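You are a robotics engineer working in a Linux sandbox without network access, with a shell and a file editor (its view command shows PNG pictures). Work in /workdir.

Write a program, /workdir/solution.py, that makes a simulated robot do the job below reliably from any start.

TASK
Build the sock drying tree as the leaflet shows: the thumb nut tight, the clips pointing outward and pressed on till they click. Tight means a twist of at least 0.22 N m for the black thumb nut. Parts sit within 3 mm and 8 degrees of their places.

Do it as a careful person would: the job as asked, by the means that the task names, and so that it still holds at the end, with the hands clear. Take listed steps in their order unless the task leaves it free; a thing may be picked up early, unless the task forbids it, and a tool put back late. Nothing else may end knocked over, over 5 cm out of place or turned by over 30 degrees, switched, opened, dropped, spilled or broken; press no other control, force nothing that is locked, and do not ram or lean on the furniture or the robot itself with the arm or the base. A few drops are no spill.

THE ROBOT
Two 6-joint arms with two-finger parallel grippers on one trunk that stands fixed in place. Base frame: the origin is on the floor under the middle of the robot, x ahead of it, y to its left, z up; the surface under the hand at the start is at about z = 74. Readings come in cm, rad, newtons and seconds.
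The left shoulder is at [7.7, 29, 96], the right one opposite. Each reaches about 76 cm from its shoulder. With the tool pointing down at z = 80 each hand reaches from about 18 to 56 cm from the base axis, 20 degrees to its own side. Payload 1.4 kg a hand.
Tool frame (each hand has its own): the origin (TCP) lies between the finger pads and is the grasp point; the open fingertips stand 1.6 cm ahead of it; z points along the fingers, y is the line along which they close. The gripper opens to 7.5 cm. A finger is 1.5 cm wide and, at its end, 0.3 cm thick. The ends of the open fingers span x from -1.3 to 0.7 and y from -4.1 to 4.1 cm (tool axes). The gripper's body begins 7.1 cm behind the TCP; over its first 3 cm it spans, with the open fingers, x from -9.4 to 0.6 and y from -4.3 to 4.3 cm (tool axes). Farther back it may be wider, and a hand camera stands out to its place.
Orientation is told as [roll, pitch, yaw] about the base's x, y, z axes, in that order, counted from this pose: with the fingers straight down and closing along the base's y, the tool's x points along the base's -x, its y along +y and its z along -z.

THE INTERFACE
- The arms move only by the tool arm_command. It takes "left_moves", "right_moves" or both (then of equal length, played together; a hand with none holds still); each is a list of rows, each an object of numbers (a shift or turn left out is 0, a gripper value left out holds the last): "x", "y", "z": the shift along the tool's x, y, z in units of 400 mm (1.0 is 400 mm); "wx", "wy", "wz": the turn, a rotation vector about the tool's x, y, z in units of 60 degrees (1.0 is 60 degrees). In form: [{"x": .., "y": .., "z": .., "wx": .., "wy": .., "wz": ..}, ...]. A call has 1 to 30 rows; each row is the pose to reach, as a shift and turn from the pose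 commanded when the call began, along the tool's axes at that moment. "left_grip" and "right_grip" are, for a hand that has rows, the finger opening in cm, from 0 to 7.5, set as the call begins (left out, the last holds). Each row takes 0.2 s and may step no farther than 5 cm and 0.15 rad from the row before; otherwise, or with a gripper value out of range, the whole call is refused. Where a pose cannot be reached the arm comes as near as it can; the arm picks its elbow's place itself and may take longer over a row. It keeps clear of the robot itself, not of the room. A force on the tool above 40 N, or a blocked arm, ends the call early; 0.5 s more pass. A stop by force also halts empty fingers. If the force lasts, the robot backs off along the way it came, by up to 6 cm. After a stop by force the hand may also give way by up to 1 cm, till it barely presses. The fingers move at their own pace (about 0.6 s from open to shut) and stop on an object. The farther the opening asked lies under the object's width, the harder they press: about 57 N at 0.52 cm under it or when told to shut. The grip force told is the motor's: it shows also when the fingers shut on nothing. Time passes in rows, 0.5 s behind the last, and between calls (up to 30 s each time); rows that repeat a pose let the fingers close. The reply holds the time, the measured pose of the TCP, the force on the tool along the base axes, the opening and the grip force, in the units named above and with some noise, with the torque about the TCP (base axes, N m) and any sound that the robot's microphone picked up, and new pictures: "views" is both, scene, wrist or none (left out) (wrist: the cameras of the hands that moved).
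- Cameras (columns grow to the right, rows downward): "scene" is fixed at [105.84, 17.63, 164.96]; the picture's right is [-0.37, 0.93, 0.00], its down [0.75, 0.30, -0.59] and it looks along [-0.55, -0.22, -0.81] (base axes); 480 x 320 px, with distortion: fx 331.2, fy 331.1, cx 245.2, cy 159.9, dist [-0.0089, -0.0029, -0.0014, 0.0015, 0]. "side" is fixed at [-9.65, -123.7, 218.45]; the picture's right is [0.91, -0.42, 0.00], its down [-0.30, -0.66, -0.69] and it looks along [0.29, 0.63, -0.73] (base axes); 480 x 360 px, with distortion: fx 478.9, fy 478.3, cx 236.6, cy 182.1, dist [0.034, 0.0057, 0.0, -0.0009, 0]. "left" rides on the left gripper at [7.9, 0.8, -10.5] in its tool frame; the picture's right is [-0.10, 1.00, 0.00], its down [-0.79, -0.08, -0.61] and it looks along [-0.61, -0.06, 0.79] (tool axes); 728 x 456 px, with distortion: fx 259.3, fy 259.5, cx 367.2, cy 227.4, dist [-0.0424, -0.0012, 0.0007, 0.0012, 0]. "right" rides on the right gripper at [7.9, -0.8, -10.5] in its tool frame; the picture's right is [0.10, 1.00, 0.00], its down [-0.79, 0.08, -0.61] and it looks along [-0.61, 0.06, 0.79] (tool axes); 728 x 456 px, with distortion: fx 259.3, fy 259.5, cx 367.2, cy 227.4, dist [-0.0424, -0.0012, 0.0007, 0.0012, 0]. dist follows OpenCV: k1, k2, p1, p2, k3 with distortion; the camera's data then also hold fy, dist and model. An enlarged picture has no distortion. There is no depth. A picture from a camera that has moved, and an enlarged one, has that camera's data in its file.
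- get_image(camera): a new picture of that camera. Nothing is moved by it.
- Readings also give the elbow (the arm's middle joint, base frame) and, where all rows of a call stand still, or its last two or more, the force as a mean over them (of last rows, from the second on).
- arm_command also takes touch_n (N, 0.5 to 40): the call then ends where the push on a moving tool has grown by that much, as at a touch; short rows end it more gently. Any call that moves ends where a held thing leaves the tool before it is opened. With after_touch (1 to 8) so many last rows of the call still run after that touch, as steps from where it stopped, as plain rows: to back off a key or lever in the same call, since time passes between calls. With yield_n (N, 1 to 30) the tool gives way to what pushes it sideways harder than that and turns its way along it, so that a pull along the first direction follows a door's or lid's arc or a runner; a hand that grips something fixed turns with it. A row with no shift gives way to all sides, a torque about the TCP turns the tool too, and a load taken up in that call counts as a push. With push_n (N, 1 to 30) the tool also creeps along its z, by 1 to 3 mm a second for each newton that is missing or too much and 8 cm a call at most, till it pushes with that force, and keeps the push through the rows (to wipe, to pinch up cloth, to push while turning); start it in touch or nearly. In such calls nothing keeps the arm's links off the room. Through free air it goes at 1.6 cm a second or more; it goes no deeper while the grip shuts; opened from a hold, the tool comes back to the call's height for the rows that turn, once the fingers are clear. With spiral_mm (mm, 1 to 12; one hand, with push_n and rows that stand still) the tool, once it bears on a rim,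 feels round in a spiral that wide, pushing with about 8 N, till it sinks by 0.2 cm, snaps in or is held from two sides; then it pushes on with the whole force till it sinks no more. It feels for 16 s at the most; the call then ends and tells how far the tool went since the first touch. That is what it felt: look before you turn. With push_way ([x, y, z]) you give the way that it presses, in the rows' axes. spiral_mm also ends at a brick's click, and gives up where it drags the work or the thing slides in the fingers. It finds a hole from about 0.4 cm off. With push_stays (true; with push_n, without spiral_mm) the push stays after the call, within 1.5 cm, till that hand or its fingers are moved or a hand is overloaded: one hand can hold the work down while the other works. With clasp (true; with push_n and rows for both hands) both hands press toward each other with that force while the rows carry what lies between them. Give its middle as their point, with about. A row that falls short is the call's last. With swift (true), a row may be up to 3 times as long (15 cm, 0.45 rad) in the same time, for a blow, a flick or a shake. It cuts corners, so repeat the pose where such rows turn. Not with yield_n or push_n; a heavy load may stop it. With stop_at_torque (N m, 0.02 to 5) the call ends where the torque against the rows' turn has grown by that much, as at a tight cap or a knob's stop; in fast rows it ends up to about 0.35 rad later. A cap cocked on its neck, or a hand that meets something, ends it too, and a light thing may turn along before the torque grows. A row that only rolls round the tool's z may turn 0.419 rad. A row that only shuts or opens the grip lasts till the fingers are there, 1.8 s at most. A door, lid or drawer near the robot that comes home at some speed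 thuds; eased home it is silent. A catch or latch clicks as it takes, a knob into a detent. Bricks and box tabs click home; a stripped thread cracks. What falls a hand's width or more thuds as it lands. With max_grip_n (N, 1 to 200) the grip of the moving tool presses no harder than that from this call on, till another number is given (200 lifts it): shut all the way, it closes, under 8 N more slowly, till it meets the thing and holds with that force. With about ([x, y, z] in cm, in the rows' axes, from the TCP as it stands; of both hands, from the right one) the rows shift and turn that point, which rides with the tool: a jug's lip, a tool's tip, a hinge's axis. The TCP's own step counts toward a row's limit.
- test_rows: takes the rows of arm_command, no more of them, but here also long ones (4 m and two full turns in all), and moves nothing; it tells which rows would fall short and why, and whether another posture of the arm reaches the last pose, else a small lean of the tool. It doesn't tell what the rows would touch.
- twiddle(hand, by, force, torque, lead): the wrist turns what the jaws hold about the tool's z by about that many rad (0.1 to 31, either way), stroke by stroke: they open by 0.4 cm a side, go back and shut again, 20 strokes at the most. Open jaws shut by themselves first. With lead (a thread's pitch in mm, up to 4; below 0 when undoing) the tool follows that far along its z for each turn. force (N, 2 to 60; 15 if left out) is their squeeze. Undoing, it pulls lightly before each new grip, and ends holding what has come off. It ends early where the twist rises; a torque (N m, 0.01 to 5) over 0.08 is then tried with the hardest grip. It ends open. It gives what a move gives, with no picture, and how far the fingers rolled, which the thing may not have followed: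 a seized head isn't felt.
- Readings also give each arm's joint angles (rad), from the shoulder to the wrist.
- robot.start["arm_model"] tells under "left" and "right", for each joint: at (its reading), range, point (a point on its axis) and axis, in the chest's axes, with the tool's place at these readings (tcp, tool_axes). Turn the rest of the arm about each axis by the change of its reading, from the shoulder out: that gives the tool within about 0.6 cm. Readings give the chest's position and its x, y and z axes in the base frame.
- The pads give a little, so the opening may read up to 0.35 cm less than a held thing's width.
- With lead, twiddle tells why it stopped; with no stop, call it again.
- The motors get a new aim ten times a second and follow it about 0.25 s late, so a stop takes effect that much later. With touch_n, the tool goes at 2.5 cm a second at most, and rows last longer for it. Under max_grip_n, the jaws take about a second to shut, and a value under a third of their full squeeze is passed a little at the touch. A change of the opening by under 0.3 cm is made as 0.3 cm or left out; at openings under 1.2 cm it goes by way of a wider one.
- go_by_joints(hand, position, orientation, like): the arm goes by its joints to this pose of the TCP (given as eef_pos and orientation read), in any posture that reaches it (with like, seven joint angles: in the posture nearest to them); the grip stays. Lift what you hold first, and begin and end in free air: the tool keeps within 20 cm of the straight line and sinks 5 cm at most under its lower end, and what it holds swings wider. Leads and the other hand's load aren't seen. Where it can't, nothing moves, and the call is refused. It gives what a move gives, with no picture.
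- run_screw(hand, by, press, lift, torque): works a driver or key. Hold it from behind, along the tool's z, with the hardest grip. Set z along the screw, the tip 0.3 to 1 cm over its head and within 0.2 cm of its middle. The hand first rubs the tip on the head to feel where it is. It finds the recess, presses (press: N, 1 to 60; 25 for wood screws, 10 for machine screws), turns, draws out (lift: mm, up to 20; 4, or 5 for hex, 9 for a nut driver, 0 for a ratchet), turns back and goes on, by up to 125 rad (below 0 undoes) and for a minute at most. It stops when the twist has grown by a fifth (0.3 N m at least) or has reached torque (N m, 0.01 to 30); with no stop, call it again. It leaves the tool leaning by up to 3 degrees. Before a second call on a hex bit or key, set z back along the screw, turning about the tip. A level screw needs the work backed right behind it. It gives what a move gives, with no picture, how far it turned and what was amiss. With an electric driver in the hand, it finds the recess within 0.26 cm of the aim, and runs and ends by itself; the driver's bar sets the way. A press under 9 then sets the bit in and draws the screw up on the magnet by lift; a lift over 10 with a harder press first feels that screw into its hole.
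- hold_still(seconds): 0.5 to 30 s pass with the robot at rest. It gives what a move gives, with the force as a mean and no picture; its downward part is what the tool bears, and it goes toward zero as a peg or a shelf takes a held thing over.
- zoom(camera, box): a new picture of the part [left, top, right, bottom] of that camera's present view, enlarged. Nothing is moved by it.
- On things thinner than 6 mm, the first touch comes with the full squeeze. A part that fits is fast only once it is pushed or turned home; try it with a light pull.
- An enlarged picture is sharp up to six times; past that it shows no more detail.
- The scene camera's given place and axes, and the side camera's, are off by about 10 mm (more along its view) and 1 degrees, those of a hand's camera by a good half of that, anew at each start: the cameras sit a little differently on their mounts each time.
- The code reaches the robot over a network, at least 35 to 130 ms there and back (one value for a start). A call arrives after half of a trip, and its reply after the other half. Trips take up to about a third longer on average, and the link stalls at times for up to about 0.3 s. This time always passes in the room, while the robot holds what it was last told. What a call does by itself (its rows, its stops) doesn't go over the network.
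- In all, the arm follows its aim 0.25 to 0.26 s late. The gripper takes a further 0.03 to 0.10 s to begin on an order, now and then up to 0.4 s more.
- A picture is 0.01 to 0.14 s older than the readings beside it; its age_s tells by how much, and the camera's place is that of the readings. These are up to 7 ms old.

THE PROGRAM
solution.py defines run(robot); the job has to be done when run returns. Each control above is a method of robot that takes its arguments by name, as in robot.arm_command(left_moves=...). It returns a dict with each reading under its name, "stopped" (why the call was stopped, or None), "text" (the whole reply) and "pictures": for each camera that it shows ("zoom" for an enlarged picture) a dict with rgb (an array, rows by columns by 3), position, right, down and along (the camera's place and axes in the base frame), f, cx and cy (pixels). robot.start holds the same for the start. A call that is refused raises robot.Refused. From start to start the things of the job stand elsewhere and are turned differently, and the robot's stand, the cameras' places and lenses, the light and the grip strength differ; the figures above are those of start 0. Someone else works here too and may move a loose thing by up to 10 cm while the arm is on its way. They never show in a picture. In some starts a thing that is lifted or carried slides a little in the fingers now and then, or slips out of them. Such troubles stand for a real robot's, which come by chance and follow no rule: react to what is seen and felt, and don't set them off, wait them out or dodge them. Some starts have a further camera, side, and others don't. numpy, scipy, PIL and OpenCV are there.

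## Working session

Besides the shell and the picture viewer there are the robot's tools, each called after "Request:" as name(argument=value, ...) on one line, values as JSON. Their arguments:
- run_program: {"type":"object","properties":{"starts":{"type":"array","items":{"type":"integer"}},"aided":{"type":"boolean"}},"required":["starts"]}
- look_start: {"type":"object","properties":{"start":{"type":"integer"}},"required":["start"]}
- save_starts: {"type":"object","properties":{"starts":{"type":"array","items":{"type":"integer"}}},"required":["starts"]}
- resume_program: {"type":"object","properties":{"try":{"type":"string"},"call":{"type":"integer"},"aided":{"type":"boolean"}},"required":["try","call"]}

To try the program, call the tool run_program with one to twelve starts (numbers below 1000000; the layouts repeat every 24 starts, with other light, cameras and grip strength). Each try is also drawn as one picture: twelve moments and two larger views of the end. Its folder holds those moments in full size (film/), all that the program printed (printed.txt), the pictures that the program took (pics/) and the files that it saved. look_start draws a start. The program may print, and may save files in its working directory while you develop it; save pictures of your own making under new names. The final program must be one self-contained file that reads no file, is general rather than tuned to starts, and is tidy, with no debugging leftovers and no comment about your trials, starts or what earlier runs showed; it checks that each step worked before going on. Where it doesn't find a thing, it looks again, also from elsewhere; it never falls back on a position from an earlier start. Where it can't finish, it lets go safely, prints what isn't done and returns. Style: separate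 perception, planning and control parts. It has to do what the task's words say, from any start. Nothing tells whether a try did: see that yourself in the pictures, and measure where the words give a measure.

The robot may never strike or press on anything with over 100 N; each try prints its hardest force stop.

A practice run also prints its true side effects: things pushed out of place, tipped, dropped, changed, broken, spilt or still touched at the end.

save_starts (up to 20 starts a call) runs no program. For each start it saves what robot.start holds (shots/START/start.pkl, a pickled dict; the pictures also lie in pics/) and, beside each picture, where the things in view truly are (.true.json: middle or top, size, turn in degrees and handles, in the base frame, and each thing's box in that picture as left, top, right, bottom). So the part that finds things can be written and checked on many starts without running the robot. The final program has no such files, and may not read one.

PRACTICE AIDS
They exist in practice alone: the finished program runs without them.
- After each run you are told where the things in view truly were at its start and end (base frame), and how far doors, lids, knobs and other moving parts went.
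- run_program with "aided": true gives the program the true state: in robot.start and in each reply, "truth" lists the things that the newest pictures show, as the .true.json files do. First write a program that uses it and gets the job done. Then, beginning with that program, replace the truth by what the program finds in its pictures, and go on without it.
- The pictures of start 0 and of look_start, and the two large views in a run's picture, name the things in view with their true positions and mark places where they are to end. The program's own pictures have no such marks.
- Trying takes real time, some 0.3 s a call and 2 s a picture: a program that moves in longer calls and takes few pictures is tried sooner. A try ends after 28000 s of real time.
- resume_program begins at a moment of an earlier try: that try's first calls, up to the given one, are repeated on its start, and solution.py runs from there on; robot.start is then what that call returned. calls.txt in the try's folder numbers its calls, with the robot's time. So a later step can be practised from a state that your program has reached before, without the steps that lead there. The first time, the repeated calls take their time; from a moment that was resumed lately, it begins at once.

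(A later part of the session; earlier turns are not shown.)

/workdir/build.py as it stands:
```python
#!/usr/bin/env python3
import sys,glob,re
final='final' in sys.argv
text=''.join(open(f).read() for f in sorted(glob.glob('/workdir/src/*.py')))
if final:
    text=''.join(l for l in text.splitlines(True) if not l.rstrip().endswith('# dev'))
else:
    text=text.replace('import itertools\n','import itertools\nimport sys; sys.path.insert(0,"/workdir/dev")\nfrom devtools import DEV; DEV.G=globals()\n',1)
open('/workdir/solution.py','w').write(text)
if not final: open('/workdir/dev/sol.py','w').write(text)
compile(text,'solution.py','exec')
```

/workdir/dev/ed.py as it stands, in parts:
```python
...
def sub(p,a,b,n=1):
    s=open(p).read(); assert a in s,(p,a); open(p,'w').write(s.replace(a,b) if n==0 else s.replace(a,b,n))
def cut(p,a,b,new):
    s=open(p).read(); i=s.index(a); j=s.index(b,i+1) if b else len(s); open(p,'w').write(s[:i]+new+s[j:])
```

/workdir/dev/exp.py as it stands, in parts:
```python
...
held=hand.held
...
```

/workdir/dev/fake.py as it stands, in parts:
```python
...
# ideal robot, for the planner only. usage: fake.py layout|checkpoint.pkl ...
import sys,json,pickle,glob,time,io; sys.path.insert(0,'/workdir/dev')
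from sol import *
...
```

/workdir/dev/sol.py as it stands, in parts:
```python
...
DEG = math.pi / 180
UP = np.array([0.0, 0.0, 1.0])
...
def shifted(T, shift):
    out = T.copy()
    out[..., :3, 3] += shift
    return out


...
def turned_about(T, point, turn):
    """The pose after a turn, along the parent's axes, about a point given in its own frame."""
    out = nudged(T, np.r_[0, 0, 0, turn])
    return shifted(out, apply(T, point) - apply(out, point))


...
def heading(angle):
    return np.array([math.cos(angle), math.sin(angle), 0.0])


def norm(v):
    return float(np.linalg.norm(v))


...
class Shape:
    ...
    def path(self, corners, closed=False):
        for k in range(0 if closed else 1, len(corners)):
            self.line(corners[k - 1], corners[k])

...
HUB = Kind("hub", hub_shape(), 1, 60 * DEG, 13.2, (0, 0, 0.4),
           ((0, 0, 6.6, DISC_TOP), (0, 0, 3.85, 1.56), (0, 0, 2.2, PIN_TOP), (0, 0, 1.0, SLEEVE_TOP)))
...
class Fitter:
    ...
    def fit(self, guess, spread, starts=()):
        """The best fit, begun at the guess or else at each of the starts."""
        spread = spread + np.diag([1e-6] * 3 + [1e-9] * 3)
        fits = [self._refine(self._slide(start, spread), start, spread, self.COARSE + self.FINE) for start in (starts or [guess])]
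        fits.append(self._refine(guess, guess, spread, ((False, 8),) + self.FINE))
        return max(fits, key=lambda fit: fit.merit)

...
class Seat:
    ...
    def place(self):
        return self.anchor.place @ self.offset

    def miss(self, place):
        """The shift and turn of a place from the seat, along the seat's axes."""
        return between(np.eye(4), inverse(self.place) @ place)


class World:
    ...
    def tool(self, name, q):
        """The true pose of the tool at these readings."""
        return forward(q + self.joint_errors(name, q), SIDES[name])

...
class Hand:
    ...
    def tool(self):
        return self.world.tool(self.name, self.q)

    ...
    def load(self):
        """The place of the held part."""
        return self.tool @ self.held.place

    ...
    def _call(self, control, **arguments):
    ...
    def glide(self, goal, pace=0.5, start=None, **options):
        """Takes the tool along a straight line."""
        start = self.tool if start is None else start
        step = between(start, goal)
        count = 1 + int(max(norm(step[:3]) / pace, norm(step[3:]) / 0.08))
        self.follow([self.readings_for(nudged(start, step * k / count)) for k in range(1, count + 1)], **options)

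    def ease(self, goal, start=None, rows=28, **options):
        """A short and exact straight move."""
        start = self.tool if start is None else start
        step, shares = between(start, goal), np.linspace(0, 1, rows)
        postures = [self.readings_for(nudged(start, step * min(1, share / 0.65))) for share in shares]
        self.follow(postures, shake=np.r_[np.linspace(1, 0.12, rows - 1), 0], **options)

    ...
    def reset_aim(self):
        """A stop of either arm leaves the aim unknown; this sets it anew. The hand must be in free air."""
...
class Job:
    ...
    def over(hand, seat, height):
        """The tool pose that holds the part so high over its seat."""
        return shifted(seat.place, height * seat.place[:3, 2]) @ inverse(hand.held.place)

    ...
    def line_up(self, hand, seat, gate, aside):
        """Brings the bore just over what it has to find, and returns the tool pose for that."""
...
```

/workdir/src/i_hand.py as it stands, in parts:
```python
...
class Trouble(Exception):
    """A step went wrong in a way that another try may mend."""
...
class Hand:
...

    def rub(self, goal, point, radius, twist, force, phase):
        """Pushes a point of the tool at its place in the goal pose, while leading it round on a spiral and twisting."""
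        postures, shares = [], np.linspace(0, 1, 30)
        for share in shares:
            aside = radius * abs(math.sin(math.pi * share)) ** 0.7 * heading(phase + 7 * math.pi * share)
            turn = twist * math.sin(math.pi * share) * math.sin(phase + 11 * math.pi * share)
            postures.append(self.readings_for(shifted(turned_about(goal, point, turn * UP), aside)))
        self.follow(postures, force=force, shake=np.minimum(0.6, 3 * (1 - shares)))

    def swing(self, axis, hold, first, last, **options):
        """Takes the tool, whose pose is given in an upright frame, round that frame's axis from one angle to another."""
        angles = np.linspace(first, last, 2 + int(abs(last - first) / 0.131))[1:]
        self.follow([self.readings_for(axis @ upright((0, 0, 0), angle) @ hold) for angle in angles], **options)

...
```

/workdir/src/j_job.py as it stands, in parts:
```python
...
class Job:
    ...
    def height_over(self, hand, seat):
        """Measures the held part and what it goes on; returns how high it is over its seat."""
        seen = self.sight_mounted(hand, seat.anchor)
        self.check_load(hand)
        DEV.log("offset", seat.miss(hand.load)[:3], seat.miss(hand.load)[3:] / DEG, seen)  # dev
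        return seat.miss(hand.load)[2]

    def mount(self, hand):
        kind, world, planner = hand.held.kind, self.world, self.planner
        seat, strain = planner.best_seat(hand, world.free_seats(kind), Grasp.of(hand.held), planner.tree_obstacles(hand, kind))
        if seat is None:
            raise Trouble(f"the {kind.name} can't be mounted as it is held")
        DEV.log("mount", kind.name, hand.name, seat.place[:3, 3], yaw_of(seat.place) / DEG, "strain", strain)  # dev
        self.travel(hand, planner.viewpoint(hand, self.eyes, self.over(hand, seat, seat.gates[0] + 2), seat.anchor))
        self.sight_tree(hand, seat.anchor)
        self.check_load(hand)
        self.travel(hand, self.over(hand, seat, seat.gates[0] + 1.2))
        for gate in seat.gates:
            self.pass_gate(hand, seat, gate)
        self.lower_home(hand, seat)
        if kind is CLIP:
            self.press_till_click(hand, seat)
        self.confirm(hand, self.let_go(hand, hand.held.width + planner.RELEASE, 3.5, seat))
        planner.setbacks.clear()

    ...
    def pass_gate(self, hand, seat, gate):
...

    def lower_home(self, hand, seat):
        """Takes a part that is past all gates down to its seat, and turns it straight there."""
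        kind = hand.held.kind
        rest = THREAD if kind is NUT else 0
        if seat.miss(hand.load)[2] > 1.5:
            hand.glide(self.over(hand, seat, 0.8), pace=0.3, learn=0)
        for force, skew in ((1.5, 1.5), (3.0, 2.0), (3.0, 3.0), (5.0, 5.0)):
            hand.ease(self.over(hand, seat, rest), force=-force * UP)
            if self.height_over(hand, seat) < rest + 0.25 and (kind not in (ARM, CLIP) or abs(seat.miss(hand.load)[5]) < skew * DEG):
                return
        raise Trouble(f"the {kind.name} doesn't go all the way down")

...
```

Request:
resume_program(try="024_start1", call=192)

```text
start 1: the program ran to its end; ended at 1417 s after 314 calls; force stops 0; side effects: tree hub is still touched; picture: runs/026_start1/film.png
truly, at the start (base frame, cm): drying tree stand middle [43.7, -12.9, 83.1], turned 180.0 degrees; drip collar middle [54.6, -48.6, 75.5], turned -83.0 degrees; yellow hub middle [33.4, 31.2, 76.1], turned -84.0 degrees; green arm middle [45.2, 39.3, 74.7], turned 83.0 degrees; green arm middle [43.0, 2.0, 74.7], turned -68.0 degrees; green arm middle [71.4, 32.0, 74.7], turned -70.0 degrees; green arm middle [36.2, 12.7, 74.7], turned 27.0 degrees; green arm middle [56.5, -7.3, 74.7], turned -94.0 degrees; green arm middle [51.9, 23.7, 74.7], turned -102.0 degrees; blue clamp collar middle [52.1, 5.8, 75.2], turned 151.0 degrees; orange sock clip middle [27.0, -14.3, 74.6], turned 68.0 degrees; orange sock clip middle [53.1, -30.2, 74.6], turned 103.0 degrees; orange sock clip middle [28.1, -39.1, 74.6], turned 170.0 degrees; orange sock clip middle [60.4, -25.4, 74.6], turned 51.0 degrees; orange sock clip middle [41.0, -56.3, 74.6], turned 1.0 degrees; orange sock clip middle [31.1, -28.4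, 74.6], turned -3.0 degrees
truly, at the end (base frame, cm): drying tree stand middle [35.4, -2.0, 83.1], turned 180.0 degrees; drip collar middle [35.3, -2.1, 77.3], turned -52.0 degrees; yellow hub middle [35.3, -2.0, 91.6], turned -120.0 degrees; green arm middle [45.2, 39.3, 74.7], turned 83.0 degrees; green arm middle [41.5, 21.6, 74.7], turned 21.0 degrees; green arm middle [71.4, 32.0, 74.7], turned -70.0 degrees; green arm middle [36.2, 12.7, 74.7], turned 27.0 degrees; green arm middle [56.5, -7.3, 74.7], turned -94.0 degrees; green arm middle [51.9, 23.7, 74.7], turned -102.0 degrees; blue clamp collar middle [52.1, 5.8, 75.2], turned 151.0 degrees; orange sock clip middle [42.6, -32.4, 74.6], turned -19.0 degrees; orange sock clip middle [53.1, -30.2, 74.6], turned 103.0 degrees; orange sock clip middle [28.1, -39.1, 74.6], turned 170.0 degrees; orange sock clip middle [60.4, -25.4, 74.6], turned 51.0 degrees; orange sock clip middle [41.0, -56.3, 74.6], turned 1.0 degrees; orange sock clip middle [31.1, -28.4, 74.6], turned -3.0 degrees
```

```bash
cd /workdir; grep -v 'ease\| move' runs/026_start1/dbg/log.txt | cut -c1-200
```

```text
 192 ## checkpoint 192 sim 0 real 198
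 194 fit 113 stand OK seen 57.8 out 0.95 det 0.93 col 1.00 at [35.12 -2.32 73.96] yaw 1.2 tilt 0.4 d [-0.39  0.85 -0.49] [ 0.19  0.19 -0.09]
 195 hex 114 best 58 [7.4 4.8 3.  5.  6.8 3.3 5.4 3.6 3.1 4.9 5.7 6.3 5.8 4.8 4.4 4.6 4.7 5.4 5.6 7.3]
 197 fit 115 stand OK seen 57.8 out 0.95 det 0.90 col 1.00 at [35.29 -2.5  73.94] yaw 1.1 tilt 0.1 d [ 1.18 -1.15 -0.67] [-0.04  0.01 -0.17]
 198 hex 116 best 59 [9.8 7.1 5.3 5.2 5.  4.5 4.4 5.  5.5 6.8 6.2 5.5 4.  6.6 3.7 4.5 4.2 4.6 6.  9.5]
 200 fit 117 stand OK seen 57.8 out 0.89 det 0.88 col 1.00 at [35.12 -2.23 74.  ] yaw 1.3 tilt 0.4 d [-0.68  1.62 -0.06] [0.22 0.14 0.01]
 201 hex 118 best 59 [8.9 6.1 4.3 3.9 3.6 3.6 4.2 4.6 4.4 5.1 5.2 4.5 4.4 5.9 8.3 4.5 6.3 5.5 6.  8.5]
 201 ## hexagon 59 [26.1 17.9 12.7 14.1 15.4 11.4 13.9 13.2 13.1 16.8 17.1 16.3 14.2 17.3 16.4 13.7 15.2 15.5 17.6 25.3]
 201 ## grasp hub left [34.31 30.93 74.4 ] cost 1.422 pitch 15.0 skew 0.0
 204 glance 119 ['arm', 'arm', 'clamp collar', 'clip']
 205 fit 120 hub OK seen 134.1 out 0.96 det 0.92 col 1.00 at [34.39 30.88 73.95] yaw 34.2 tilt 0.0 d [ 0.78 -0.43 -0.49] [-0.03 -0.04 -0.05]
 207 settle [-1.14  0.41 -0.36] [0.03 0.17 0.  ]
 208 settle [ 0.34 -0.25  0.7 ] [-0.13 -0.06 -0.21]
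 209 ## gripped 1.71 of 1.8
 211 fit 121 held hub OK seen 114.9 out 0.97 det 0.94 col 0.97 at [34.26 30.96 77.82] yaw 34.3 tilt 0.4 d [ 1.07  0.2  -0.82] [ 0.19 -0.08 -0.11]
 211 ## mount hub left [35.21 -2.39 86.  ] -1.0 strain 0.261
 213 fit 122 stand OK seen 17.4 out 0.99 det 0.99 col 0.99 at [35.5  -2.72 74.11] yaw 59.0 tilt 0.4 d [ 3.07 -3.5   1.03] [-0.38 -0.31  0.02]
 214 fit 123 held hub OK seen 114.9 out 0.94 det 0.92 col 0.95 at [32.49 -0.77 94.54] yaw -0.9 tilt 0.7 d [-0.16  0.21 -0.12] [ 0.09 -0.02  0.18]
 217 settle [ 0.04 -0.58  3.1 ] [-0.22 -0.45 -0.14]
 218 settle [ 0.27 -0.76  1.18] [-0.12 -0.1  -0.  ]
 219 fit 124 stand OK seen 13.0 out 1.00 det 1.00 col 1.00 at [35.42 -2.57 74.05] yaw 59.1 tilt 0.2 d [ 1.97 -1.32  0.53] [-0.22 -0.16  0.05]
 220 fit 125 held hub OK seen 114.9 out 0.94 det 0.92 col 0.94 at [35.13 -2.32 92.53] yaw -1.0 tilt 0.6 d [-0.1   0.19 -0.1 ] [ 0.07 -0.03  0.22]
 220 ## offset [-0.16  0.14  6.53] [ 0.24  0.36 -0.05] True
 222 fit 126 stand OK seen 13.4 out 1.00 det 1.00 col 1.00 at [35.36 -2.43 73.98] yaw 59.1 tilt 0.1 d [ 1.11  0.29 -0.21] [-0.02 -0.04  0.06]
 223 fit 127 held hub OK seen 114.9 out 0.93 det 0.91 col 0.95 at [35.23 -2.6  92.29] yaw -1.4 tilt 0.6 d [-0.14  0.17 -0.15] [0.08 0.03 0.25]
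 223 ## offset [-0.08 -0.14  6.29] [-0.58 -0.38 -0.36] True
 223 ## stuck 6.2 0.095 [-0.07  0.05  0.  ]
 225 settle [-0.67  0.35  0.2 ] [0.07 0.05 0.09]
 226 fit 128 stand OK seen 12.6 out 1.00 det 1.00 col 1.00 at [35.3  -2.61 74.04] yaw 59.0 tilt 0.3 d [ 0.38 -1.5   0.42] [-0.23 -0.02  0.01]
 227 fit 129 held hub OK seen 114.9 out 0.94 det 0.92 col 0.95 at [35.28 -2.4  92.62] yaw -1.1 tilt 0.1 d [-0.13  0.19 -0.12] [0.06 0.01 0.27]
 227 ## offset [-0.05  0.06  6.63] [ 0.07 -0.09 -0.08] True
 229 fit 130 stand OK seen 13.8 out 1.00 det 1.00 col 1.00 at [35.33 -2.52 74.01] yaw 59.0 tilt 0.2 d [ 0.6  -0.49  0.1 ] [-0.09 -0.03  0.03]
 230 fit 131 held hub OK seen 114.9 out 0.94 det 0.90 col 0.94 at [35.24 -2.41 91.31] yaw -0.9 tilt 0.1 d [-0.12  0.19 -0.11] [0.05 0.   0.27]
 230 ## offset [-0.1   0.04  5.31] [ 0.14 -0.1   0.13] True
 232 settle [-1.08 -0.31 -0.97] [ 0.03  0.26 -0.09]
 233 settle [-0.67  0.02 -0.96] [-0.09  0.28 -0.01]
 234 fit 132 stand OK seen 13.6 out 0.97 det 0.97 col 0.97 at [35.26 -2.6  74.03] yaw 59.0 tilt 0.3 d [-0.19 -1.22  0.37] [-0.17  0.02 -0.02]
 235 fit 133 held hub OK seen 116.7 out 0.73 det 0.68 col 1.00 at [35.34 -2.37 89.93] yaw -0.1 tilt 0.4 d [-0.66  0.46 -6.27] [-0.04  0.46  1.14]
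 235 fit 134 held swung hub OK seen 118.2 out 0.97 det 0.92 col 1.00 at [35.39 -2.39 89.84] yaw -1.0 tilt 0.2 d [-0.06  0.04 -7.09] [-0.04 -0.07 -0.03]
 235 ## offset [0.06 0.07 3.84] [ 0.19 -0.35 -0.02] True
 241 ## TRIAL (0.3, 1.0, 0.6, 3.5) [-0.19 -0.01] 0.26 [0.12 0.11 0.12 0.12] 1.68
 247 ## TRIAL (0.55, 1.0, 0.6, 3.5) [-0.19 -0.01] 0.45 [0.14 0.15 0.13 0.14] 1.68
 253 ## TRIAL (0.55, 2.0, 0.6, 3.5) [-0.19 -0.01] 0.67 [0.12 0.11 0.11 0.12] 1.68
 259 ## TRIAL (0.4, 1.2, 1.0, 3.5) [-0.19 -0.01] 0.24 [0.12 0.12 0.12 0.11] 1.68
 265 ## TRIAL (0.8, 2.0, 0.6, 3.5) [-0.19 -0.01] 0.3 [0.11 0.1  0.11 0.11] 1.68
 267 settle [ 0.42 -0.52 -3.76] [0.05 0.19 0.01]
 268 settle [ 1.01  0.67 -0.62] [ 0.28 -0.16 -0.  ]
 269 settle [ 0.75  0.19 -0.39] [ 0.16 -0.23  0.1 ]
 270 fit 135 stand OK seen 13.4 out 1.00 det 1.00 col 1.00 at [35.39 -2.66 74.06] yaw 59.0 tilt 0.3 d [ 1.14 -1.82  0.61] [-0.25 -0.12  0.01]
 271 fit 136 held hub OK seen 117.9 out 0.96 det 0.93 col 1.00 at [35.19 -2.38 90.51] yaw -1.0 tilt 0.5 d [0.02 0.05 0.24] [ 0.07 -0.04  0.03]
 271 ## offset [-0.16  0.08  4.51] [0.14 0.29 0.  ] True
 277 ## TRIAL (0.3, 1.0, 0.6, 3.5) [-0.1   0.07] 0.14 [0.08 0.12 0.12 0.14] 1.68
 283 ## TRIAL (0.55, 1.0, 0.6, 3.5) [-0.1   0.07] 0.25 [0.14 0.15 0.13 0.12] 1.68
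 289 ## TRIAL (0.55, 2.0, 0.6, 3.5) [-0.1   0.07] 0.32 [0.12 0.11 0.12 0.12] 1.68
 295 ## TRIAL (0.4, 1.2, 1.0, 3.5) [-0.1   0.07] 0.29 [0.15 0.13 0.13 0.13] 1.68
 301 ## TRIAL (0.8, 2.0, 0.6, 3.5) [-0.1   0.07] 0.52 [0.12 0.12 0.12 0.12] 1.68
 303 settle [ 0.77  0.1  -0.45] [ 0.11 -0.22 -0.03]
 304 fit 137 stand OK seen 13.4 out 1.00 det 1.00 col 1.00 at [35.38 -2.66 74.05] yaw 59.0 tilt 0.3 d [ 1.   -1.6   0.51] [-0.22 -0.11  0.01]
 305 fit 138 held hub OK seen 117.9 out 0.96 det 0.92 col 1.00 at [35.21 -2.42 90.5 ] yaw -1.0 tilt 0.5 d [0.08 0.01 0.23] [-0.33 -0.73 -0.  ]
 305 ## offset [-0.14  0.06  4.5 ] [-0.3  -0.39 -0.03] True
 311 ## TRIAL (0.3, 1.0, 0.6, 3.5) [-0.15 -0.12] 0.39 [0.11 0.07 0.07 0.09] 1.68
 317 ## TRIAL (0.55, 1.0, 0.6, 3.5) [-0.15 -0.12] 0.4 [0.13 0.1  0.12 0.12] 1.68
 323 ## TRIAL (0.55, 2.0, 0.6, 3.5) [-0.15 -0.12] 0.29 [0.11 0.11 0.11 0.1 ] 1.68
 329 ## TRIAL (0.4, 1.2, 1.0, 3.5) [-0.15 -0.12] 0.28 [0.11 0.1  0.11 0.11] 1.68
 335 ## TRIAL (0.8, 2.0, 0.6, 3.5) [-0.15 -0.12] 0.49 [0.08 0.1  0.1  0.1 ] 1.68
 337 settle [ 0.32  0.68 -0.9 ] [ 0.11 -0.05  0.13]
 338 fit 139 stand OK seen 11.8 out 1.00 det 1.00 col 1.00 at [35.41 -2.65 74.05] yaw 59.0 tilt 0.3 d [ 1.27 -1.37  0.53] [-0.2  -0.13  0.02]
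 339 fit 140 held hub OK seen 117.9 out 0.97 det 0.94 col 1.00 at [35.24 -2.5  90.57] yaw -1.0 tilt 0.5 d [0.06 0.06 0.51] [-0.27 -0.67  0.06]
 339 ## offset [-0.12 -0.02  4.57] [ 0.06  0.25 -0.03] True
 345 ## TRIAL (0.3, 1.0, 0.6, 3.5) [ 0.03 -0.12] 0.46 [0.12 0.11 0.12 0.12] 1.68
 351 ## TRIAL (0.55, 1.0, 0.6, 3.5) [ 0.03 -0.12] 0.37 [0.1  0.1  0.08 0.08] 1.68
 357 ## TRIAL (0.55, 2.0, 0.6, 3.5) [ 0.03 -0.12] 0.47 [0.09 0.08 0.07 0.08] 1.68
 363 ## TRIAL (0.4, 1.2, 1.0, 3.5) [ 0.03 -0.12] 0.38 [0.09 0.08 0.08 0.08] 1.68
 367 ## TRIAL (0.8, 2.0, 0.6, 3.5) [ 0.03 -0.12] 0.23 [ 0.08 -0.58] 1.68
 369 settle [-0.57  0.27 -0.37] [0.06 0.14 0.05]
 370 fit 141 stand OK seen 11.8 out 1.00 det 1.00 col 1.00 at [35.46 -2.59 74.05] yaw 59.1 tilt 0.3 d [ 1.68 -0.73  0.51] [-0.14 -0.16  0.05]
 371 fit 142 held hub OK seen 117.0 out 0.97 det 0.93 col 1.00 at [35.34 -2.49 90.54] yaw -1.1 tilt 0.4 d [0.01 0.1  0.95] [-0.21 -0.59  0.09]
 371 ## offset [-0.03  0.    4.54] [ 0.08  0.1  -0.08] True
 375 ## TRIAL (0.3, 1.0, 0.6, 3.5) [0.04 0.16] 0.59 [-0.21 -0.47] 1.68
 379 ## TRIAL (0.55, 1.0, 0.6, 3.5) [0.04 0.16] 0.12 [ 0.11 -0.54] 1.68
 383 ## TRIAL (0.55, 2.0, 0.6, 3.5) [0.04 0.16] 0.56 [ 0.11 -0.59] 1.68
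 388 ## TRIAL (0.4, 1.2, 1.0, 3.5) [0.04 0.16] 0.26 [ 0.11 -0.08 -0.56] 1.68
 392 ## TRIAL (0.8, 2.0, 0.6, 3.5) [0.04 0.16] 0.37 [ 0.13 -0.39] 1.68
 394 settle [ 0.23 -0.52 -1.4 ] [ 0.05  0.16 -0.09]
 395 fit 143 stand OK seen 12.8 out 1.00 det 1.00 col 1.00 at [35.4  -2.61 74.05] yaw 59.0 tilt 0.3 d [ 1.01 -0.85  0.48] [-0.15 -0.1   0.03]
 396 fit 144 held hub OK seen 117.0 out 0.97 det 0.93 col 1.00 at [35.3  -2.41 90.63] yaw -1.0 tilt 0.3 d [0.05 0.02 1.04] [-0.31 -0.66  0.08]
 396 ## offset [-0.08  0.07  4.63] [-0.07 -0.06  0.05] True
 401 ## TRIAL (0.3, 1.0, 0.6, 3.5) [-0.09 -0.05] 0.53 [-0.04 -0.28 -0.54] 1.68
 407 ## TRIAL (0.55, 1.0, 0.6, 3.5) [-0.09 -0.05] 0.42 [0.11 0.07 0.07 0.07] 1.68
 413 ## TRIAL (0.55, 2.0, 0.6, 3.5) [-0.09 -0.05] 0.41 [0.07 0.07 0.06 0.06] 1.68
 419 ## TRIAL (0.4, 1.2, 1.0, 3.5) [-0.09 -0.05] 0.5 [ 0.08  0.07 -0.15 -0.15] 1.68
 423 ## TRIAL (0.8, 2.0, 0.6, 3.5) [-0.09 -0.05] 0.27 [-0.12 -0.85] 1.68
 425 settle [-0.21  0.78  0.04] [ 0.01  0.05 -0.07]
 426 fit 145 stand OK seen 11.6 out 1.00 det 1.00 col 1.00 at [35.41 -2.59 74.05] yaw 59.0 tilt 0.3 d [ 0.99 -0.57  0.45] [-0.11 -0.1   0.03]
 427 fit 146 held hub OK seen 116.4 out 0.97 det 0.91 col 1.00 at [35.39 -2.58 90.72] yaw -0.9 tilt 0.8 d [ 0.32 -0.18  3.3 ] [-0.84 -1.38  0.14]
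 427 ## offset [ 0.   -0.09  4.71] [-0.54 -0.66  0.09] True
 431 ## TRIAL (0.3, 1.0, 0.6, 3.5) [-0.09  0.09] 0.59 [ 0.08 -0.34] 1.68
 437 ## TRIAL (0.55, 1.0, 0.6, 3.5) [-0.09  0.09] 0.33 [ 0.1   0.07  0.08 -0.62] 1.68
 441 ## TRIAL (0.55, 2.0, 0.6, 3.5) [-0.09  0.09] 0.2 [ 0.08 -0.4 ] 1.68
 446 ## TRIAL (0.4, 1.2, 1.0, 3.5) [-0.09  0.09] 0.44 [ 0.34  0.33 -0.49] 1.68
 450 ## TRIAL (0.8, 2.0, 0.6, 3.5) [-0.09  0.09] 0.21 [-0.21 -0.51] 1.68
 452 settle [-0.4  -0.08 -3.09] [ 0.26  0.4  -0.  ]
 453 settle [ 1.09 -0.08 -0.69] [-0.01 -0.03 -0.06]
 454 settle [ 0.51  0.11 -1.  ] [ 0.11 -0.04  0.08]
 455 fit 147 stand OK seen 12.4 out 1.00 det 1.00 col 1.00 at [35.38 -2.61 74.04] yaw 59.0 tilt 0.3 d [ 0.71 -0.66  0.36] [-0.11 -0.08  0.02]
 456 fit 148 held hub OK seen 116.7 out 0.97 det 0.93 col 1.00 at [35.28 -2.51 90.37] yaw -1.2 tilt 0.5 d [ 0.36 -0.28  1.02] [-1.02 -1.55  0.11]
 456 ## offset [-0.12 -0.02  4.36] [-0.21 -0.04 -0.16] True
 462 ## TRIAL (0.3, 1.0, 0.6, 3.5) [-0.13  0.12] 0.36 [0.1  0.1  0.09 0.06] 1.68
 467 ## TRIAL (0.55, 1.0, 0.6, 3.5) [-0.13  0.12] 0.44 [ 0.07  0.1  -0.42] 1.68
 472 ## TRIAL (0.55, 2.0, 0.6, 3.5) [-0.13  0.12] 0.15 [ 0.08  0.07 -0.51] 1.68
 476 ## TRIAL (0.4, 1.2, 1.0, 3.5) [-0.13  0.12] 0.35 [ 0.08 -0.44] 1.68
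 480 ## TRIAL (0.8, 2.0, 0.6, 3.5) [-0.13  0.12] 0.46 [ 0.07 -0.76] 1.68
 482 settle [-0.04  0.34 -0.63] [0.08 0.06 0.04]
 483 fit 149 stand OK seen 12.4 out 1.00 det 1.00 col 0.98 at [35.33 -2.67 74.03] yaw 59.0 tilt 0.4 d [ 0.15 -1.22  0.22] [-0.16 -0.02 -0.01]
 484 fit 150 held hub OK seen 116.7 out 0.97 det 0.93 col 1.00 at [35.39 -2.48 90.59] yaw -1.0 tilt 0.2 d [ 0.42 -0.24  1.37] [-0.97 -1.6   0.08]
 484 ## offset [-0.01  0.01  4.58] [ 0.06 -0.1   0.02] True
 488 ## TRIAL (0.3, 1.0, 0.6, 3.5) [0.01 0.13] 0.25 [ 0.12 -0.37] 1.68
 493 ## TRIAL (0.55, 1.0, 0.6, 3.5) [0.01 0.13] 0.47 [-0.26 -0.2  -0.47] 1.68
 497 ## TRIAL (0.55, 2.0, 0.6, 3.5) [0.01 0.13] 0.29 [-0.2  -0.35] 1.68
 501 ## TRIAL (0.4, 1.2, 1.0, 3.5) [0.01 0.13] 0.5 [ 0.13 -0.56] 1.68
 506 ## TRIAL (0.8, 2.0, 0.6, 3.5) [0.01 0.13] 0.31 [ 0.1  -0.21 -0.37] 1.68
```

```bash
cd /workdir && cat > dev/x_rub.py <<'EOF'
old=job.pass_gate
def gate_(hand,seat,gate):
    if hand.held.kind is not HUB or gate>4.1: return old(hand,seat,gate)
    rng=np.random.default_rng(1)
    H=lambda: seat.miss(hand.load)[2]-gate
    XY=lambda: ((hand.load[:3,3]-seat.place[:3,3])[:2]*10).round(1)
    def begin(err):
        top=shifted(job.over(hand,seat,gate+.5),err)
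        hand.glide(top,pace=.4,learn=0); hand.ease(top,rows=12,learn=.5); return shifted(top,-.5*UP)
    errs=[(-.19,0,0),(-.15,-.12,0),(.03,-.14,0),(.17,0,0),(.05,.16,0)]
    for e in errs:
        job.line_up(hand,seat,gate,np.zeros(3)); err=np.array(e)
        for th,sgn in ((3,1),(4.5,-1),(6,1)):
            contact=begin(err); foot=hand.held.place[:3,3]
            way=contact[:3,0]*(1,1,0)*sgn; way/=norm(way)
            tilted=turned_about(contact,foot,th*DEG*np.cross(UP,way)); hs=[]
            a=shifted(tilted,.5*UP+.45*way); hand.ease(a,rows=14,learn=0); hs.append((round(H(),2),*XY().tolist()))
            b=shifted(tilted,.45*way); hand.ease(b,a,rows=12,force=-1.5*UP); hs.append((round(H(),2),*XY().tolist()))
            c=shifted(tilted,-.9*way); hand.ease(c,b,force=-2*UP); hs.append((round(H(),2),*XY().tolist()))
            d=shifted(contact,-.3*way-.3*UP); hand.ease(d,c,force=-2*UP); hs.append((round(H(),2),*XY().tolist()))
            DEV.log('TRIAL tilt',th,way[:2],err[:2],[tuple(map(float,h)) for h in hs],hand.width)
    for e in errs:
        job.line_up(hand,seat,gate,np.zeros(3)); err=np.array(e)
        for mm in (2.5,5):
            contact=begin(err); hand.ease(contact,rows=10,force=-1*UP); h=H()
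            r=hand._call(hand.robot.arm_command,**{hand.name+'_moves':[{}]*2},push_n=6,spiral_mm=mm,push_way=(-hand.tool[2,:3]).tolist())
            DEV.log('TRIAL spiral',mm,err[:2],h,H(),XY(),hand.width,r['clock'])
            hand.aim,hand.aim_known=hand.q.copy(),False
            hand.glide(job.over(hand,seat,gate+.9),pace=.4,learn=0); hand.reset_aim()
    raise DEV.Stop
job.pass_gate=gate_
EOF
```

```text
(no output)
```

Request:
resume_program(try="024_start1", call=192)

```text
start 1: the program ran to its end; ended at 1062 s after 231 calls; force stops 0; side effects: tree hub is still touched; picture: runs/027_start1/film.png
truly, at the start (base frame, cm): drying tree stand middle [43.7, -12.9, 83.1], turned 180.0 degrees; drip collar middle [54.6, -48.6, 75.5], turned -83.0 degrees; yellow hub middle [33.4, 31.2, 76.1], turned -84.0 degrees; green arm middle [45.2, 39.3, 74.7], turned 83.0 degrees; green arm middle [43.0, 2.0, 74.7], turned -68.0 degrees; green arm middle [71.4, 32.0, 74.7], turned -70.0 degrees; green arm middle [36.2, 12.7, 74.7], turned 27.0 degrees; green arm middle [56.5, -7.3, 74.7], turned -94.0 degrees; green arm middle [51.9, 23.7, 74.7], turned -102.0 degrees; blue clamp collar middle [52.1, 5.8, 75.2], turned 151.0 degrees; orange sock clip middle [27.0, -14.3, 74.6], turned 68.0 degrees; orange sock clip middle [53.1, -30.2, 74.6], turned 103.0 degrees; orange sock clip middle [28.1, -39.1, 74.6], turned 170.0 degrees; orange sock clip middle [60.4, -25.4, 74.6], turned 51.0 degrees; orange sock clip middle [41.0, -56.3, 74.6], turned 1.0 degrees; orange sock clip middle [31.1, -28.4, 74.6], turned -3.0 degrees
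truly, at the end (base frame, cm): drying tree stand middle [35.4, -2.0, 83.1], turned 179.0 degrees; drip collar middle [35.3, -2.1, 77.3], turned -52.0 degrees; yellow hub middle [35.3, -1.9, 92.8], turned -121.0 degrees; green arm middle [45.2, 39.3, 74.7], turned 83.0 degrees; green arm middle [41.5, 21.6, 74.7], turned 21.0 degrees; green arm middle [71.4, 32.0, 74.7], turned -70.0 degrees; green arm middle [36.2, 12.7, 74.7], turned 27.0 degrees; green arm middle [56.5, -7.3, 74.7], turned -94.0 degrees; green arm middle [51.9, 23.7, 74.7], turned -102.0 degrees; blue clamp collar middle [52.1, 5.8, 75.2], turned 151.0 degrees; orange sock clip middle [42.6, -32.4, 74.6], turned -19.0 degrees; orange sock clip middle [53.1, -30.2, 74.6], turned 103.0 degrees; orange sock clip middle [28.1, -39.1, 74.6], turned 170.0 degrees; orange sock clip middle [60.4, -25.4, 74.6], turned 51.0 degrees; orange sock clip middle [41.0, -56.3, 74.6], turned 1.0 degrees; orange sock clip middle [31.1, -28.4, 74.6], turned -3.0 degrees
```

```bash
cd /workdir; grep '##' runs/027_start1/dbg/log.txt | cut -c1-330
```

```text
 192 ## checkpoint 192 sim 0 real 0
 201 ## hexagon 58 [22.8 16.3 11.6 11.4  9.7  9.  11.9 11.5 12.1 14.5 15.4 14.6 12.3 12.6 12.7 11.8 13.8 12.2 15.9 22.8]
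 201 ## grasp hub left [34.31 30.93 74.4 ] cost 1.403 pitch 15.0 skew 0.0
 208 ## gripped 1.68 of 1.8
 210 ## mount hub left [35.22 -2.39 86.  ] -2.0 strain 0.29
 220 ## offset [-0.28  0.03  6.62] [0.19 0.35 0.18] True
 223 ## offset [-0.   -0.03  6.75] [-0.1  -0.01  0.06] True
 226 ## offset [-0.   -0.01  5.02] [0.25 0.2  0.08] True
 230 ## offset [-0.07 -0.    4.62] [ 0.01 -0.01 -0.  ] True
 236 ## TRIAL tilt 3 [-0.85  0.53] [-0.19  0.  ] [(0.16, -0.4, 0.7), (0.11, -0.1, 0.6), (-0.5, 2.5, -0.2), (-0.62, 1.6, -0.0)] 1.68
 242 ## TRIAL tilt 4.5 [ 0.85 -0.53] [-0.19  0.  ] [(0.95, 1.6, -2.1), (0.16, 1.1, -2.0), (0.15, -1.3, -0.6), (0.13, -0.6, -0.7)] 1.68
 248 ## TRIAL tilt 6 [-0.85  0.53] [-0.19  0.  ] [(0.46, 0.8, -0.1), (-0.05, 1.3, -0.3), (-0.55, 2.3, -0.8), (-0.66, 1.4, -0.4)] 1.68
 252 ## offset [-0.14  0.08  4.46] [0.18 0.13 0.16] True
 258 ## TRIAL tilt 3 [-0.85  0.53] [-0.15 -0.12] [(0.42, -0.8, -0.6), (0.09, -0.5, 0.8), (-0.58, 2.2, -0.3), (-0.61, 1.2, -0.1)] 1.68
 264 ## TRIAL tilt 4.5 [ 0.85 -0.53] [-0.15 -0.12] [(1.05, 1.6, -2.1), (0.13, 0.7, -1.5), (0.14, -0.4, -1.6), (0.12, -0.7, -1.1)] 1.68
 270 ## TRIAL tilt 6 [-0.85  0.53] [-0.15 -0.12] [(0.46, 0.2, 0.1), (-0.04, 0.7, -0.4), (-0.4, 2.0, -0.8), (-0.52, 1.0, -0.8)] 1.68
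 275 ## offset [-0.14  0.08  4.55] [0.1  0.04 0.09] True
 281 ## TRIAL tilt 3 [-0.85  0.53] [ 0.03 -0.14] [(0.18, -0.9, 0.2), (-0.08, 0.3, 0.0), (-0.48, 2.3, -0.1), (-0.74, 1.0, -0.5)] 1.68
 287 ## TRIAL tilt 4.5 [ 0.85 -0.53] [ 0.03 -0.14] [(1.01, 1.9, -1.6), (-0.2, 1.8, -0.5), (-0.69, 0.1, -0.4), (-1.01, 0.5, -0.4)] 1.68
 293 ## TRIAL tilt 6 [-0.85  0.53] [ 0.03 -0.14] [(0.34, 0.0, -0.1), (0.1, 0.5, 0.4), (-0.37, 2.5, -0.2), (-0.56, 1.5, -0.2)] 1.68
 297 ## offset [-0.02  0.05  4.56] [ 0.16 -0.09  0.09] True
 303 ## TRIAL tilt 3 [-0.85  0.53] [0.17 0.  ] [(0.29, -0.9, 1.3), (0.09, -0.5, 1.1), (-0.5, 2.5, 0.4), (-0.69, 2.6, 0.7)] 1.68
 309 ## TRIAL tilt 4.5 [ 0.85 -0.53] [0.17 0.  ] [(0.88, 3.5, -0.5), (-0.13, 2.3, 0.4), (-0.76, 0.1, 0.1), (-1.23, 1.0, 0.1)] 1.68
 315 ## TRIAL tilt 6 [-0.85  0.53] [0.17 0.  ] [(0.4, 0.6, 0.6), (-0.03, 0.4, 0.3), (-0.4, 2.7, 0.3), (-0.58, 2.4, 0.5)] 1.68
 322 ## offset [0.02 0.01 4.5 ] [0.01 0.07 0.08] True
 328 ## TRIAL tilt 3 [-0.85  0.53] [0.05 0.16] [(0.26, -1.0, 1.3), (0.08, -0.8, 1.2), (-0.6, 2.5, 0.5), (-0.76, 1.9, 1.0)] 1.68
 334 ## TRIAL tilt 4.5 [ 0.85 -0.53] [0.05 0.16] [(1.06, 3.7, -0.2), (-0.29, 1.9, 0.5), (-0.73, 0.5, 0.7), (-0.9, 0.7, 0.4)] 1.68
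 340 ## TRIAL tilt 6 [-0.85  0.53] [0.05 0.16] [(0.53, 0.1, 0.6), (-0.02, 0.7, 0.4), (-0.49, 2.6, 0.6), (-0.61, 2.2, 1.1)] 1.68
 345 ## offset [-0.03  0.1   4.63] [ 0.11 -0.01  0.05] True
 349 ## reply None ['the left tool went since the first touch: [-0.04, 0.0, -0.01]']
 349 ## TRIAL spiral 2.5 [-0.19  0.  ] 0.111 0.048 [-0.  -0.5] 1.68 781.9
 355 ## reply stopped in row 2 (left hand): it sank and bears again, or is held from two sides; the commanded pose is now the measured one ['the left tool went since the first touch: [0.14, 0.06, -3.99]', 'stopped in row 2 (left hand): it sank and bears again, or is held from two sides; the commanded pose is now the measured one
 355 ## TRIAL spiral 5 [-0.19  0.  ] 0.106 -3.873 [ 1.  -0.3] 1.71 799.1
 362 ## offset [-0.02  0.07  4.45] [-0.03  0.15  0.24] True
 366 ## reply None ['the left tool went since the first touch: [-0.03, 0.02, -0.01]']
 366 ## TRIAL spiral 2.5 [-0.15 -0.12] 0.123 0.08 [-1.  -2.4] 1.71 839.7
 372 ## reply None ['the left tool went since the first touch: [0.15, -0.05, 0.0]']
 372 ## TRIAL spiral 5 [-0.15 -0.12] 0.112 0.031 [-0.2 -3.5] 1.71 865.1
 378 ## offset [-0.08 -0.    4.36] [ 0.18  0.3  -0.3 ] True
 382 ## reply None ['the left tool went since the first touch: [-0.05, 0.01, 0.0]']
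 382 ## TRIAL spiral 2.5 [ 0.03 -0.14] 0.103 0.103 [ 0.6 -2.7] 1.71 898.2
 388 ## reply None ['the left tool went since the first touch: [0.07, -0.01, 0.0]']
 388 ## TRIAL spiral 5 [ 0.03 -0.14] -0.011 -3.958 [ 0.1 -2.1] 1.71 926.6
 394 ## offset [-0.11 -0.03  4.68] [-0.74  0.19 -0.17] True
 398 ## reply None ['the left tool went since the first touch: [-0.03, 0.02, 0.0]']
 398 ## TRIAL spiral 2.5 [0.17 0.  ] -0.171 -3.936 [ 0.7 -1.5] 1.71 965.3
 404 ## reply None ['the left tool went since the first touch: [0.04, -0.04, 0.02]']
 404 ## TRIAL spiral 5 [0.17 0.  ] -0.128 -3.988 [ 1.6 -0.6] 1.71 995.7
 411 ## offset [-0.03  0.08  4.53] [ 0.48 -0.53  0.46] True
 415 ## reply None ['the left tool went since the first touch: [-0.02, 0.0, -0.01]']
 415 ## TRIAL spiral 2.5 [0.05 0.16] -0.146 -3.96 [ 1.8 -1.3] 1.71 1040.6
 421 ## reply stopped in row 2 (left hand): it sank and bears again, or is held from two sides; the commanded pose is now the measured one ['the left tool went since the first touch: [0.08, -0.19, -2.21]', 'stopped in row 2 (left hand): it sank and bears again, or is held from two sides; the commanded pose is now the measured on
 421 ## TRIAL spiral 5 [0.05 0.16] 0.118 -2.098 [ 2.2 -0.4] 1.71 1058.8
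```

```bash
cd /workdir && cat > /tmp/e.py <<'EOF'
import sys; sys.path.insert(0,'/workdir/dev')
from ed import *
J='src/j_job.py'; P='src/h_plan.py'; H='src/i_hand.py'
cut(H,'    def rub(self','    def swing(self','')
sub(J,'''        for gate in seat.gates:
            self.pass_gate(hand, seat, gate)
''','''        for gate in seat.gates:
            (self.hook_on if kind is HUB and gate == seat.gates[-1] else self.pass_gate)(hand, seat, gate)
''')
sub(J,'''    def lower_home(self''','''    def hook_on(self, hand, seat, gate):
        """The hub's bore is a close fit. Tilted, its low corner reaches past the hexagon and is drawn against it."""
        for turn, twist in zip((0, 120, 240, 180, 300, 60, 0, 120, 240, 180), (0, 0, 0, 0, 3, -3, -3, 3, 6, -6)):
            foot = hand.held.place[:3, 3]
            level = turned_about(self.over(hand, seat, gate), foot, twist * DEG * UP)
            way = heading(math.atan2(level[1, 0], level[0, 0]) + turn * DEG)
            tilted = turned_about(level, foot, 4.5 * DEG * np.cross(UP, way))
            over, down, across = (shifted(tilted, shift) for shift in (0.5 * way + 0.5 * UP, 0.5 * way, -0.9 * way))
            hand.glide(shifted(level, 0.6 * UP), pace=0.4, learn=0)
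            hand.ease(over, rows=16, learn=0)
            hand.ease(down, over, rows=12, force=-1.5 * UP)
            hand.ease(across, down, force=-2.0 * UP)
            hand.ease(shifted(level, -0.2 * way - 0.7 * UP), across, force=-1.5 * UP)
            if self.height_over(hand, seat) < gate - 0.4:
                return
            DEV.log("stuck", gate, turn, twist)  # dev
        self.hexagon_known = False
        raise Trouble("the hub doesn't go on")

    def lower_home(self''')
EOF
python3 /tmp/e.py && ./build.py && cat > dev/cfg.py <<'EOF'
RESUME='/workdir/dev/resume.pkl'
STOP=None
TROUBLES=8
EOF
time (seq 0 23 | xargs -P2 -n12 python3 dev/fake.py 2>&1 | cut -c1-250)
```

```text
0 mounted 17 picks 24 staged ['arm', 'arm', 'clip', 'arm', 'arm', 'clip', 'clip'] maxcost 7.7 cpu 18 []
12 mounted 17 picks 23 staged ['arm', 'arm', 'clip', 'clip', 'arm', 'arm'] maxcost 6.8 cpu 26 []
1 mounted 17 picks 23 staged ['clip', 'thum', 'arm', 'arm', 'arm', 'clip'] maxcost 13.7 cpu 18 []
13 mounted 17 picks 24 staged ['clip', 'clip', 'arm', 'drip', 'arm', 'arm', 'clip'] maxcost 8.9 cpu 19 []
2 mounted 17 picks 21 staged ['arm', 'arm', 'clip', 'clip'] maxcost 3.1 cpu 18 []
14 mounted 17 picks 26 staged ['clip', 'arm', 'clip', 'arm', 'drip', 'arm', 'arm', 'clip', 'clip'] maxcost 8.6 cpu 21 []
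3 mounted 17 picks 22 staged ['clip', 'clip', 'arm', 'clip', 'clip'] maxcost 11.7 cpu 21 []
15 mounted 17 picks 24 staged ['clip', 'arm', 'clip', 'arm', 'clam', 'clip', 'clip'] maxcost 12.1 cpu 19 []
4 mounted 17 picks 25 staged ['clip', 'clip', 'arm', 'clip', 'arm', 'arm', 'thum', 'clip'] maxcost 6.4 cpu 22 []
16 mounted 17 picks 23 staged ['clip', 'arm', 'clip', 'thum', 'clam', 'clip'] maxcost 11.9 cpu 19 []
5 mounted 17 picks 25 staged ['hub', 'arm', 'arm', 'drip', 'arm', 'arm', 'clip', 'clip'] maxcost 11.1 cpu 19 []
17 mounted 17 picks 22 staged ['arm', 'arm', 'arm', 'clip', 'clip'] maxcost 4.5 cpu 19 []
6 mounted 17 picks 22 staged ['clip', 'clip', 'clip', 'clip', 'arm'] maxcost 6.5 cpu 18 []
18 mounted 17 picks 23 staged ['arm', 'arm', 'arm', 'arm', 'thum', 'clip'] maxcost 7.9 cpu 19 []
7 mounted 17 picks 25 staged ['arm', 'clip', 'thum', 'clip', 'clip', 'arm', 'arm', 'clip'] maxcost 8.9 cpu 20 []
19 mounted 17 picks 26 staged ['arm', 'arm', 'arm', 'arm', 'drip', 'arm', 'clam', 'clip', 'clip'] maxcost 9.1 cpu 23 []
8 mounted 17 picks 22 staged ['arm', 'arm', 'clip', 'arm', 'clip'] maxcost 6.1 cpu 16 []
20 mounted 17 picks 21 staged ['clip', 'arm', 'arm', 'clip'] maxcost 13.6 cpu 14 []
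9 mounted 17 picks 23 staged ['arm', 'arm', 'arm', 'arm', 'clip', 'clip'] maxcost 4.6 cpu 20 []
21 mounted 17 picks 23 staged ['clip', 'clip', 'clip', 'clip', 'clip', 'clam'] maxcost 7.6 cpu 23 []
10 mounted 17 picks 23 staged ['clam', 'arm', 'arm', 'arm', 'arm', 'clip'] maxcost 9.2 cpu 21 []
22 mounted 17 picks 26 staged ['arm', 'clip', 'clip', 'clip', 'arm', 'arm', 'arm', 'thum', 'clip'] maxcost 15.2 cpu 22 []
11 mounted 17 picks 22 staged ['clip', 'arm', 'clip', 'arm', 'clip'] maxcost 10.2 cpu 19 []
23 mounted 17 picks 24 staged ['arm', 'clip', 'arm', 'clip', 'arm', 'clip', 'clip'] maxcost 9.1 cpu 19 []
real	4m12.785s
user	7m46.755s
sys	0m8.815s
```

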